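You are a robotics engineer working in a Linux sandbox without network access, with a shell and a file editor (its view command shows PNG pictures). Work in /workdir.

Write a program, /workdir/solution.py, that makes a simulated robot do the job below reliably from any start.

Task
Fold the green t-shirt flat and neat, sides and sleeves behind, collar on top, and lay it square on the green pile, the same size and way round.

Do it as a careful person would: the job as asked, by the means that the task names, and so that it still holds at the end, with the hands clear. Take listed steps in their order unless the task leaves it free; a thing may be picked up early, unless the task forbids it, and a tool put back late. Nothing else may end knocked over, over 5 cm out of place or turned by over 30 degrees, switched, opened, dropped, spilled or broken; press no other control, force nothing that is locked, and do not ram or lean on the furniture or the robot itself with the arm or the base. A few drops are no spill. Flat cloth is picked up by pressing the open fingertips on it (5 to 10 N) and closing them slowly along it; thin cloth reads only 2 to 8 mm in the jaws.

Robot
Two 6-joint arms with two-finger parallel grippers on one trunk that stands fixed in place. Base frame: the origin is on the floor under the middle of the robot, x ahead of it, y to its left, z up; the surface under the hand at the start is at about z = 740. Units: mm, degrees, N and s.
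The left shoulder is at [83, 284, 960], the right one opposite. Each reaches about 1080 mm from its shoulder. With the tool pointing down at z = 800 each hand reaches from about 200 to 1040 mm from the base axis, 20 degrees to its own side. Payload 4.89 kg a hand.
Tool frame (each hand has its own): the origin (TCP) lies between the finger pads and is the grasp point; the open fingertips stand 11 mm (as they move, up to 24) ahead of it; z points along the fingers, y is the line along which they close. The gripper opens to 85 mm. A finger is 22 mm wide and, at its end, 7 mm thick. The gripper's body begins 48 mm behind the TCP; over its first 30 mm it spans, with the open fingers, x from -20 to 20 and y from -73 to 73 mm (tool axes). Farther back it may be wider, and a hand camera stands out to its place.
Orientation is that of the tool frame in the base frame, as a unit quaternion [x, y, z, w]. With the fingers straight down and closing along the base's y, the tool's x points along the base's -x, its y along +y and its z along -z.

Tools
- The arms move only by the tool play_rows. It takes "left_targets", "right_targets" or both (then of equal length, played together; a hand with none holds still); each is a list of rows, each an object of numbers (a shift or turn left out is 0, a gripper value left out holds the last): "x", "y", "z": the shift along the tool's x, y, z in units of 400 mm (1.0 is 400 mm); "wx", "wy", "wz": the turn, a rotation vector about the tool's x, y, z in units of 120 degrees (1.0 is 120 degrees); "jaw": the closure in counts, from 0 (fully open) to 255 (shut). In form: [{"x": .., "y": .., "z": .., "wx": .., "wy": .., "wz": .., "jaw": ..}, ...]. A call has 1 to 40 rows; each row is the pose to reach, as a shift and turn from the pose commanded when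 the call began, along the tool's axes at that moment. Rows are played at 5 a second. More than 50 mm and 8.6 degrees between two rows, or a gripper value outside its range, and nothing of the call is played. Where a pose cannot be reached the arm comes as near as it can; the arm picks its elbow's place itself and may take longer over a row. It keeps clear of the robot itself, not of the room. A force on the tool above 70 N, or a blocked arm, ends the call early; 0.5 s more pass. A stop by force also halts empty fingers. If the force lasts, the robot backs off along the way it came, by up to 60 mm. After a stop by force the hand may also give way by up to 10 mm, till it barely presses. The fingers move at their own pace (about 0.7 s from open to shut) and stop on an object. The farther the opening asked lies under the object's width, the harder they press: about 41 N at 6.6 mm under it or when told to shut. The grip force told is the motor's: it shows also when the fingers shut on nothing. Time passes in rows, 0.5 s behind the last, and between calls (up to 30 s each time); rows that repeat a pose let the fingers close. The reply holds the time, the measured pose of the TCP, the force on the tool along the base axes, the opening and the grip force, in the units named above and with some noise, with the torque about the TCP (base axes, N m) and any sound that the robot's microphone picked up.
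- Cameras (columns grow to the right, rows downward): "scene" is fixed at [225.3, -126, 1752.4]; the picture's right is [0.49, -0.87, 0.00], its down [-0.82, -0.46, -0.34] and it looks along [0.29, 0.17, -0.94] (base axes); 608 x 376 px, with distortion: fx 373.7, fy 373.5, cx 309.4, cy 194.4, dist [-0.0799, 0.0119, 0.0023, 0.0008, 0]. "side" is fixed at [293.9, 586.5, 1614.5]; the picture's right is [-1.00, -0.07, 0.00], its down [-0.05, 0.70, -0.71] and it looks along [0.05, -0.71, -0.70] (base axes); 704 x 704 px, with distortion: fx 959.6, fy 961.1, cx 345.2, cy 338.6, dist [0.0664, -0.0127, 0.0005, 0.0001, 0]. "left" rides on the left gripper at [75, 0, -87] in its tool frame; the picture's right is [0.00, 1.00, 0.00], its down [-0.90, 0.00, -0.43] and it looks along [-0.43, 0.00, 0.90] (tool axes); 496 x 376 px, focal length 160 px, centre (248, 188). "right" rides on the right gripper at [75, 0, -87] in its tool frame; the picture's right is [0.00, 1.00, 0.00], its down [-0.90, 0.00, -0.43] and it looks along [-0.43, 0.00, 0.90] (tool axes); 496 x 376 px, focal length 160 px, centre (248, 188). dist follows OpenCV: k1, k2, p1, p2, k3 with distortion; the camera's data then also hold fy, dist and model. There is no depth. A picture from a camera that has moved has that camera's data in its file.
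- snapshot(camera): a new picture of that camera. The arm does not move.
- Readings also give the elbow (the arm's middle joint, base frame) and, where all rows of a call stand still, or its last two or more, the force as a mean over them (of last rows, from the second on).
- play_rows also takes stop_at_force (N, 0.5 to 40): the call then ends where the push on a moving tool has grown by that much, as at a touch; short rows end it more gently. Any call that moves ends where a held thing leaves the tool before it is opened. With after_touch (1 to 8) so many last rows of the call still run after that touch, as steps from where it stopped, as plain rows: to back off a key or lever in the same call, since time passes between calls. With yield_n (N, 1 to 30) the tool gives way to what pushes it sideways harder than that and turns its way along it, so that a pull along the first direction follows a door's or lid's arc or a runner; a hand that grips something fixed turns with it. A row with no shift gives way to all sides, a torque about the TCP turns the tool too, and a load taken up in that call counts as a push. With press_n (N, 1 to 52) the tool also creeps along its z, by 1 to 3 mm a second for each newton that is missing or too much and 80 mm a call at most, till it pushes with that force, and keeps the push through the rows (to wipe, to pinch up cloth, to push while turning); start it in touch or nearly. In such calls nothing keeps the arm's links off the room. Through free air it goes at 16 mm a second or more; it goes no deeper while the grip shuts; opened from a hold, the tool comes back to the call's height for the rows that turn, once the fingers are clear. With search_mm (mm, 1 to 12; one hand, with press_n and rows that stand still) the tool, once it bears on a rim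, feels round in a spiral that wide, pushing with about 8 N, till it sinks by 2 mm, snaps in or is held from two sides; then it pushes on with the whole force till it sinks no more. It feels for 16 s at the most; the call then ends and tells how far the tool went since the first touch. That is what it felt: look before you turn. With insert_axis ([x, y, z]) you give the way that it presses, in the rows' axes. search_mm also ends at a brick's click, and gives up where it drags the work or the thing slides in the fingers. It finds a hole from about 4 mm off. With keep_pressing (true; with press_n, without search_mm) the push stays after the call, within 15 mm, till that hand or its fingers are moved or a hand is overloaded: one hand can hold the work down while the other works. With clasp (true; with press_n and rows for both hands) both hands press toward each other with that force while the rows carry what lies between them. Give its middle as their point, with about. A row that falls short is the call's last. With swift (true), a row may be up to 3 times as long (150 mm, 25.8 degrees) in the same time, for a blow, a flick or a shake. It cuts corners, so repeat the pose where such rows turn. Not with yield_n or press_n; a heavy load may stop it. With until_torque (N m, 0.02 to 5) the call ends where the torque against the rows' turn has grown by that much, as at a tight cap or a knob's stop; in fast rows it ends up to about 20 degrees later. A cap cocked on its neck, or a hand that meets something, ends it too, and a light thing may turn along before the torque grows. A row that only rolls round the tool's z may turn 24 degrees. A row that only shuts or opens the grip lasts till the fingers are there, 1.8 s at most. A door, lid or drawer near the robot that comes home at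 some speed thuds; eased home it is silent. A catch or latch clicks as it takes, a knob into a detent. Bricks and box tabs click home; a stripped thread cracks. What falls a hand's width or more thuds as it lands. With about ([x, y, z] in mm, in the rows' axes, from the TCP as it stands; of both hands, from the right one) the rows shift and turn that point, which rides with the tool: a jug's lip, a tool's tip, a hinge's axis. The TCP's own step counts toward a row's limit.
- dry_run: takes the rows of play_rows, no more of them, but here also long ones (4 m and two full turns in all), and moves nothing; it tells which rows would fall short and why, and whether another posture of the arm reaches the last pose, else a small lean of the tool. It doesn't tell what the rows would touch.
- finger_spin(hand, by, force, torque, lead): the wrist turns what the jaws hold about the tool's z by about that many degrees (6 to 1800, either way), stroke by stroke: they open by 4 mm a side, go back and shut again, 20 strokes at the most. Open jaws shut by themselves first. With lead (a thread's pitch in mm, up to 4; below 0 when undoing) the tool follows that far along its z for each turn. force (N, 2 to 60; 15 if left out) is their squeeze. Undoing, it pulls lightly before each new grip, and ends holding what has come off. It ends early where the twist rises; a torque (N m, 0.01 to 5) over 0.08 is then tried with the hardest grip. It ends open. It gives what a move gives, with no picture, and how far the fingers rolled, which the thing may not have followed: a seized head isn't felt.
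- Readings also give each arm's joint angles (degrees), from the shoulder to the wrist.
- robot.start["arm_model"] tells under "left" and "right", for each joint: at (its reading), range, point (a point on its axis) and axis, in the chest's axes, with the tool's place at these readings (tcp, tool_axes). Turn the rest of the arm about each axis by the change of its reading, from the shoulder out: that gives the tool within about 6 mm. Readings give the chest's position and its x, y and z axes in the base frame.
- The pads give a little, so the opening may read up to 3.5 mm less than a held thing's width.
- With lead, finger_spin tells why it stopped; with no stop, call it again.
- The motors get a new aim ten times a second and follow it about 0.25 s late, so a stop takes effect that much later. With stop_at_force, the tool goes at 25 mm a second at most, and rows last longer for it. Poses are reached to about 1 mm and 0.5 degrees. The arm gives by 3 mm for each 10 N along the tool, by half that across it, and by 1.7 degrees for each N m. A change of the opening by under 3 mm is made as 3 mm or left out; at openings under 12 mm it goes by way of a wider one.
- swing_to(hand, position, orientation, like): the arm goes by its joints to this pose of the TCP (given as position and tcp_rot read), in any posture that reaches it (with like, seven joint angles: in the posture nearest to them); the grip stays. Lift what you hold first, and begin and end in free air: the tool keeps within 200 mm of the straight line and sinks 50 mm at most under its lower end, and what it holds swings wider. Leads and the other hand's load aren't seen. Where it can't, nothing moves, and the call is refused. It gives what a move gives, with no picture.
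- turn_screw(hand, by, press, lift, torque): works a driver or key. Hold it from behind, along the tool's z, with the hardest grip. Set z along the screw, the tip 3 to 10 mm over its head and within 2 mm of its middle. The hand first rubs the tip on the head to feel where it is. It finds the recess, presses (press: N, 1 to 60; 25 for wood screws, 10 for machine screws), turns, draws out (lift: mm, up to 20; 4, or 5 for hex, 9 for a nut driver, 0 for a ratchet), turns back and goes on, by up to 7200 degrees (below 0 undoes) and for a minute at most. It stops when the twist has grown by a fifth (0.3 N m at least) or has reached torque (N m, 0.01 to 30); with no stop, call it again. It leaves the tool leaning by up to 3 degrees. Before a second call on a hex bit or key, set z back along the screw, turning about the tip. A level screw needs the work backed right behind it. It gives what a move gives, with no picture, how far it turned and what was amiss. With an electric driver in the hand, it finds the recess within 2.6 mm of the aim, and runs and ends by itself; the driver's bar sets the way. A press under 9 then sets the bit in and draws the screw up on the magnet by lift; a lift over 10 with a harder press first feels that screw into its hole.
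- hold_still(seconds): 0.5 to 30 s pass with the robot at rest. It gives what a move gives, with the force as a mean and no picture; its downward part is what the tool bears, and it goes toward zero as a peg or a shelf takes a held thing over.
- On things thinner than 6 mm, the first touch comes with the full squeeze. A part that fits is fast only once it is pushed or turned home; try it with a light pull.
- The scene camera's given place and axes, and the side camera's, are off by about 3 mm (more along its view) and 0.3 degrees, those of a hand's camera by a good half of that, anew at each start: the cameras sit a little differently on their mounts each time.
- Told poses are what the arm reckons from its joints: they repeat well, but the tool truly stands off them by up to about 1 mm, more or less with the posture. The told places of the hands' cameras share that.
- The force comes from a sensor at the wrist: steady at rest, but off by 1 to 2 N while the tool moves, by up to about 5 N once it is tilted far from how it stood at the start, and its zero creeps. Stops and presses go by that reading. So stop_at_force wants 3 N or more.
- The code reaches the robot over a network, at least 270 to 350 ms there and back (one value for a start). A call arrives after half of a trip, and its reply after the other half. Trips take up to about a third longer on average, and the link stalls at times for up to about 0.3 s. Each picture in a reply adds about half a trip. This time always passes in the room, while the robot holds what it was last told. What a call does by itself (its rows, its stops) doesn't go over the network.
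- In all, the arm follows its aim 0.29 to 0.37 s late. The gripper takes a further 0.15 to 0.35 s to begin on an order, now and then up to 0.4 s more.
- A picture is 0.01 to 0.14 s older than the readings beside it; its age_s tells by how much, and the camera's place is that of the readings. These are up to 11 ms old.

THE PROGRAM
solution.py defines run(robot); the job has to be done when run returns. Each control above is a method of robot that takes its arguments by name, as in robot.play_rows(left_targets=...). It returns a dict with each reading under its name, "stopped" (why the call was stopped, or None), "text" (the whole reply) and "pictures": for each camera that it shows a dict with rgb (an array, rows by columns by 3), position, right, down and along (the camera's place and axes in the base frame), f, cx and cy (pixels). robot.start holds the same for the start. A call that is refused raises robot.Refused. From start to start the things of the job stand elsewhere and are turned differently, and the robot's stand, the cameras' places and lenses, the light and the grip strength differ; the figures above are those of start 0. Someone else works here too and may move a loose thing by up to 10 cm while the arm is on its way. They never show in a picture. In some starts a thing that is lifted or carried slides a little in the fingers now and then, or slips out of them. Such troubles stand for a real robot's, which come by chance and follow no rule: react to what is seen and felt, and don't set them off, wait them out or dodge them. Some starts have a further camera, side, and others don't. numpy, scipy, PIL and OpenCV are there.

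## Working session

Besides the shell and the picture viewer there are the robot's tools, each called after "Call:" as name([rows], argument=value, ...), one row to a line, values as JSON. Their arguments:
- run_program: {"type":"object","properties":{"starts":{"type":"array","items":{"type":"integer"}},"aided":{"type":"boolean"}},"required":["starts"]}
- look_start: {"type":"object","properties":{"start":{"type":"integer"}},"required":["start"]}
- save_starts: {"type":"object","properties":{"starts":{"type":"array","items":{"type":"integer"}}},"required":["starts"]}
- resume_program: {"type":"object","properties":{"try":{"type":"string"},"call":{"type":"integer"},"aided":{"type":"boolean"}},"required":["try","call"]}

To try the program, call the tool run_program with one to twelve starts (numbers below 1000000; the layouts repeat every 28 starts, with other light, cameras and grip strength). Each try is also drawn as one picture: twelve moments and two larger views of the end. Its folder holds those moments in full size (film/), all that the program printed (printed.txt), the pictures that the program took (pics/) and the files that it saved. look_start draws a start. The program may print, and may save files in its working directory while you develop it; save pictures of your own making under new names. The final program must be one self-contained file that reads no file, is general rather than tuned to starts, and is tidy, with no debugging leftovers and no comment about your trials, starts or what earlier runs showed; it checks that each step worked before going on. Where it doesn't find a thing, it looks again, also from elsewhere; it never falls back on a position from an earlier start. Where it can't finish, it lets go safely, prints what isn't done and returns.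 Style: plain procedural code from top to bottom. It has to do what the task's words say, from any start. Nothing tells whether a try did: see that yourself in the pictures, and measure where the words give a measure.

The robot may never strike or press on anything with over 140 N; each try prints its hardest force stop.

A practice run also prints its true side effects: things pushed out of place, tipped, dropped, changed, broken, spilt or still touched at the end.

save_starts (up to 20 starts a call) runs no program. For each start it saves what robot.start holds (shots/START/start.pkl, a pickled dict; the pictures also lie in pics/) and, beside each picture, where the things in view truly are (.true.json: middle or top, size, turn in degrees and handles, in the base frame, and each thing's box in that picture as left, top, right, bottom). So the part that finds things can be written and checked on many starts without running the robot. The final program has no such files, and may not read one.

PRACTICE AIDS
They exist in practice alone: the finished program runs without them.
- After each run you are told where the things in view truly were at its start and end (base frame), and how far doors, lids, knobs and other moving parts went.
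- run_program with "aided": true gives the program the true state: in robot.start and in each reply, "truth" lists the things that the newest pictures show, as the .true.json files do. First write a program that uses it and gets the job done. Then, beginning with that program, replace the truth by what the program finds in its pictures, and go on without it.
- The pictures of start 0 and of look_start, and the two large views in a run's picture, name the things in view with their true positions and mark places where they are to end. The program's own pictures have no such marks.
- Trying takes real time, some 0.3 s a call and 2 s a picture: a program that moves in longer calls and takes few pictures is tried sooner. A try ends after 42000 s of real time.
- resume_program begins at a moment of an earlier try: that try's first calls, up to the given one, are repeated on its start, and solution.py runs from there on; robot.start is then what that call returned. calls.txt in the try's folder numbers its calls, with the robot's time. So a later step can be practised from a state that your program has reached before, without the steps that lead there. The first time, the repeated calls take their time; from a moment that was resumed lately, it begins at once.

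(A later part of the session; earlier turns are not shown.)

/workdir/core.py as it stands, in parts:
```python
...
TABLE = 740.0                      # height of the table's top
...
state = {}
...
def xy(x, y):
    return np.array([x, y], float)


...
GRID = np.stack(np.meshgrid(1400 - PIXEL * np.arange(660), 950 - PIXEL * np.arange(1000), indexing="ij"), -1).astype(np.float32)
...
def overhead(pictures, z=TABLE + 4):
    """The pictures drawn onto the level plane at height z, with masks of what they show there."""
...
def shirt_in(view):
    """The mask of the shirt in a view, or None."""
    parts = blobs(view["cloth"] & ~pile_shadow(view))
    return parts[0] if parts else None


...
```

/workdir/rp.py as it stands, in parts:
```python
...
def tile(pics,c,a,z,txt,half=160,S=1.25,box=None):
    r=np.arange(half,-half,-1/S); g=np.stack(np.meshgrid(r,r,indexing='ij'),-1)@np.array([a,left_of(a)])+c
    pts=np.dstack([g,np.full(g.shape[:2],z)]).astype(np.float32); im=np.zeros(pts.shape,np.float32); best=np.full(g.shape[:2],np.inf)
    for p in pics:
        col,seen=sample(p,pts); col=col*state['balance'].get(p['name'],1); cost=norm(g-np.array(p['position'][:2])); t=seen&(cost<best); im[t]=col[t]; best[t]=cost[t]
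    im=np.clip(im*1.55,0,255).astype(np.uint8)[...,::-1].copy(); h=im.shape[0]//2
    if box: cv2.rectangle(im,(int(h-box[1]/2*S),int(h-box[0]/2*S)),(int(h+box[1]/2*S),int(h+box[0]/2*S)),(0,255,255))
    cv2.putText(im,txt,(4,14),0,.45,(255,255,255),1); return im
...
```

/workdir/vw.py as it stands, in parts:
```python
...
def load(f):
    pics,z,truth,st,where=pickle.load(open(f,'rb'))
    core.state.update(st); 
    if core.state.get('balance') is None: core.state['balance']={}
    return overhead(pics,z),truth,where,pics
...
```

View /workdir/runs/018_start414/film.png

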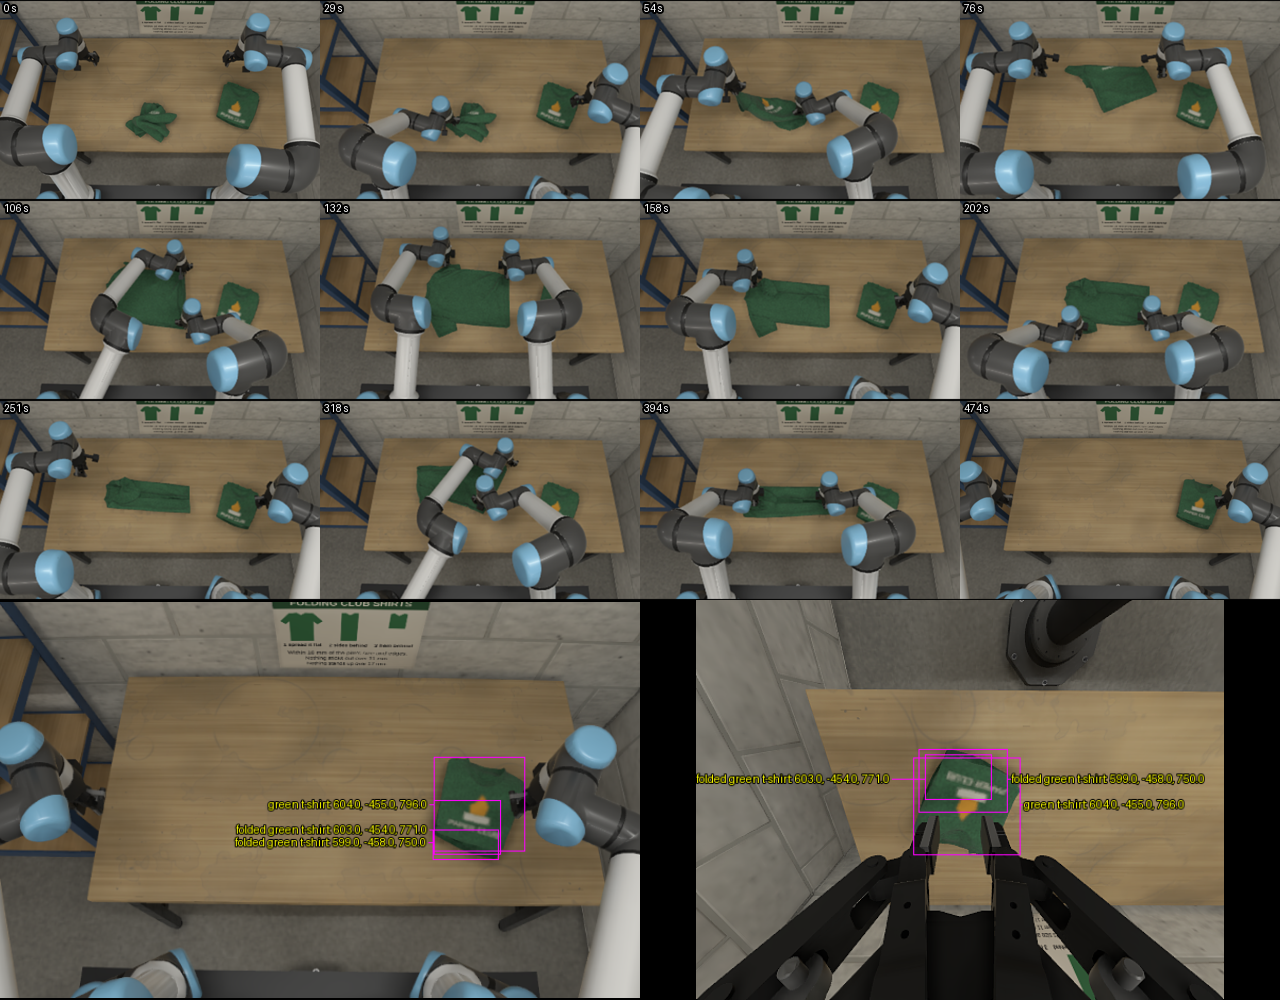

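View /workdir/pics/ends018.png

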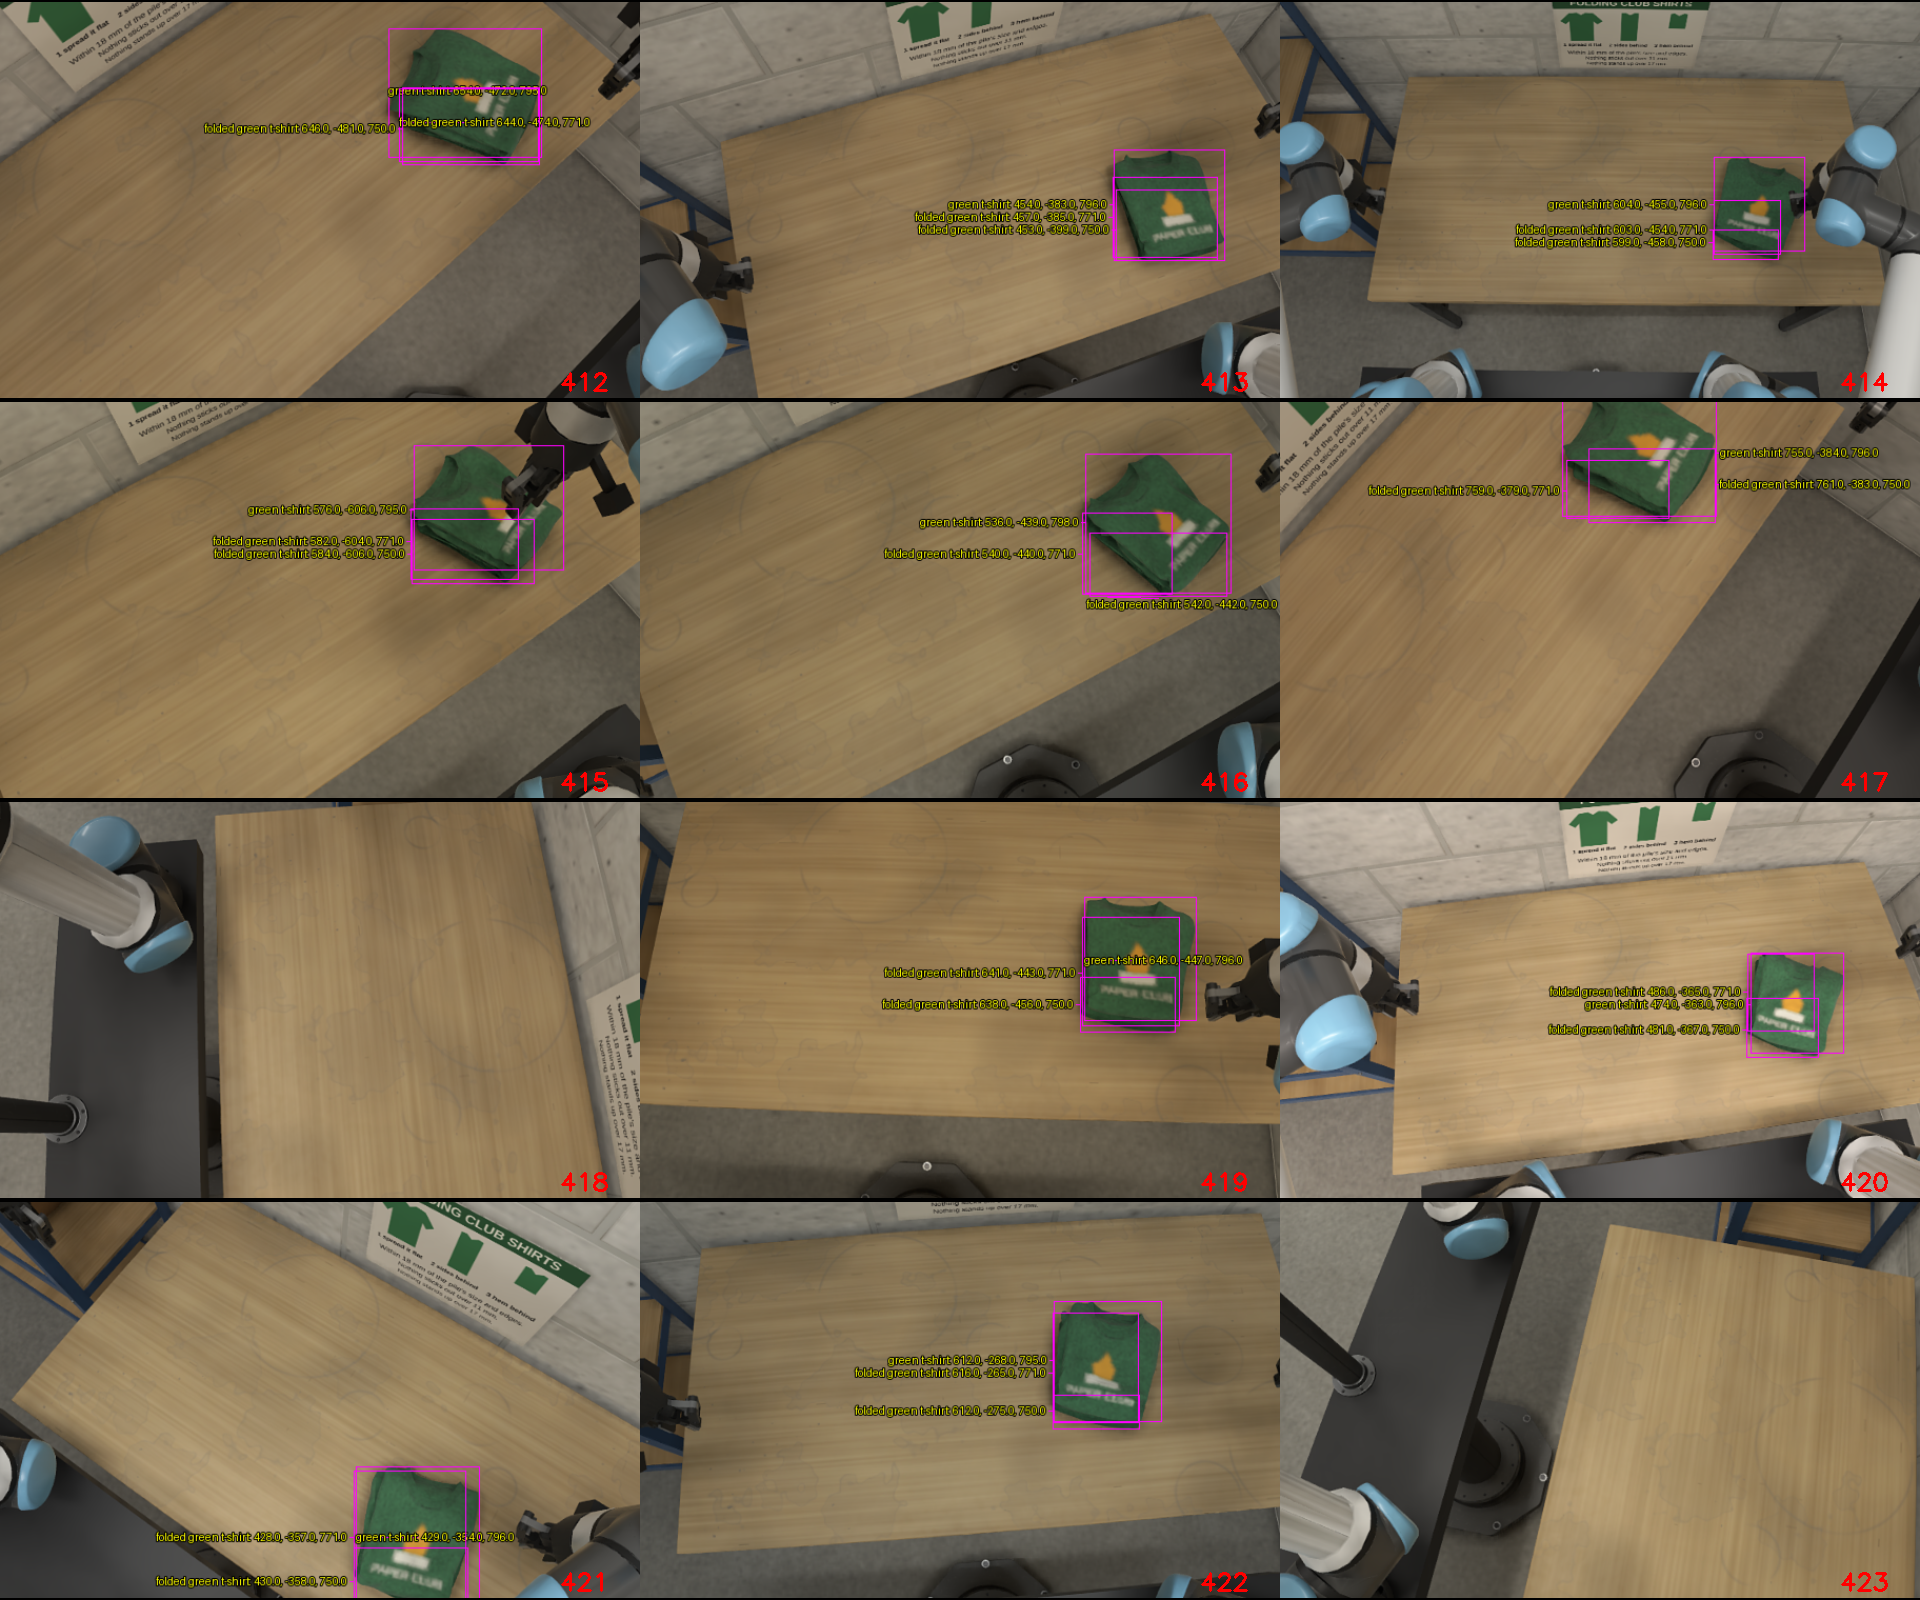

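```bash
cd /workdir && OMP_NUM_THREADS=1 python3 - <<'P'
from rp import *
rows=[]
for k in (414,415,421,423):
    rec,st=pickle.load(open(f'/tmp/rp_018_start{k}.pkl','rb')); state.update(st); T=[]
    for i,(tag,pics) in enumerate(rec):
        if tag.startswith('PILE'): T.append(tile(pics[1:],state['pile']['centre'],state['pile']['ahead'],795,f'{k} {tag}',half=155,S=186/310)[:186,:186]); continue
        m=shirt_in(overhead(pics)); T.append(tile(pics,GRID[m].mean(0).astype(float),xy(1,0),TABLE+4,f'{k} {tag} #{pics[0]["n"]}',half=372,S=.25)[:186,:186])
    while len(T)%10: T.append(T[0]*0)
    rows+=[np.hstack(T[i:i+10]) for i in range(0,len(T),10)]
cv2.imwrite('pics/long018.png',np.vstack(rows))
P
sed -n 38,110p runs/018_start414/calls.txt | awk '{printf "%s:%s:%s ", $1,$2,substr($4,1,4)}'; echo; cat runs/018*/calls.txt | awk '{$1=$2=$3=""; print}' | sort | uniq -c
```

```text
38:86.7:play 39:89.5:play 40:91.9:play 41:94.1:play 42:99.7:play 43:105.8:play 44:108.2:play 45:112.0:play 46:112.4:snap 47:114.6:play 48:114.9:snap 49:118.8:play 50:119.2:snap 51:119.7:snap 52:125.4:play 53:125.8:snap 54:129.4:play 55:132.2:play 56:135.4:play 57:137.2:play 58:141.8:play 59:142.2:snap 60:142.8:snap 61:146.5:play 62:149.7:play 63:150.1:snap 64:153.7:play 65:156.4:play 66:158.0:play 67:160.4:play 68:165.1:play 69:165.4:snap 70:165.9:snap 71:169.6:play 72:172.8:play 73:173.2:snap 74:176.8:play 75:179.4:play 76:181.0:play 77:183.4:play 78:188.1:play 79:188.4:snap 80:189.0:snap 81:194.8:play 82:195.2:snap 83:198.9:play 84:201.7:play 85:205.2:play 86:207.6:play 87:212.3:play 88:212.7:snap 89:213.2:snap 90:216.7:play 91:219.9:play 92:220.3:snap 93:223.8:play 94:226.4:play 95:228.0:play 96:230.3:play 97:235.0:play 98:235.3:snap 99:235.9:snap 100:239.3:play 101:239.7:snap 102:241.9:play 103:242.3:snap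 104:246.0:play 105:246.4:snap 106:246.9:snap 107:250.7:play 108:253.8:play 109:257.0:play 110:263.0:play 
     15    hold_still
   1328    play_rows
    623    snapshot
```

View /workdir/pics/long018.png

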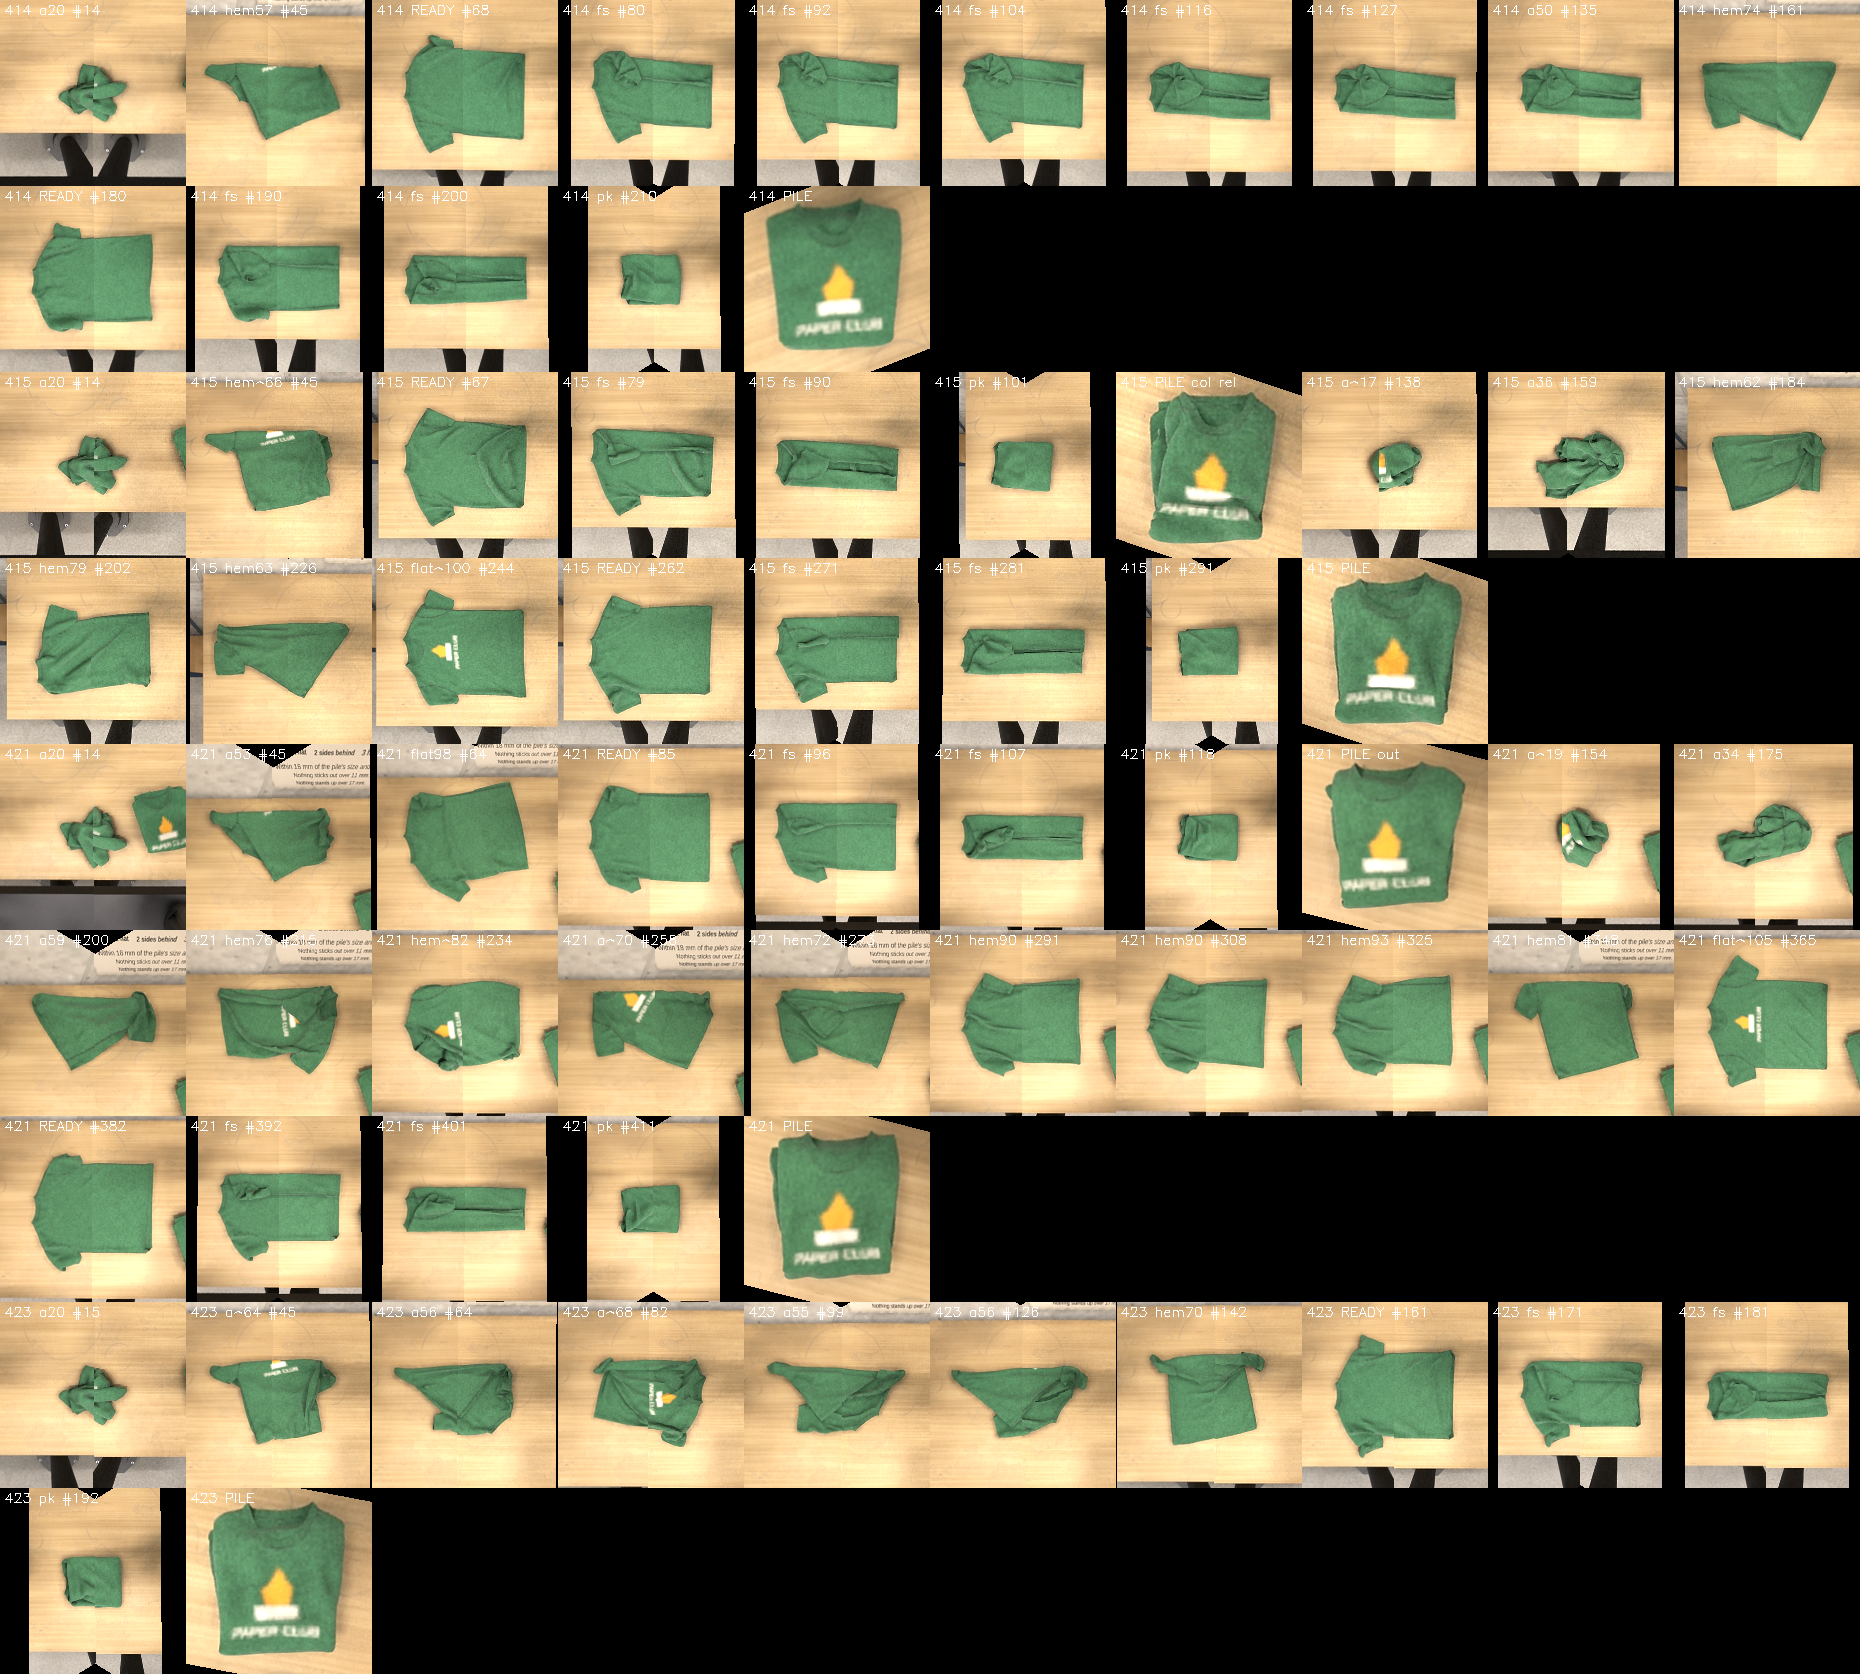

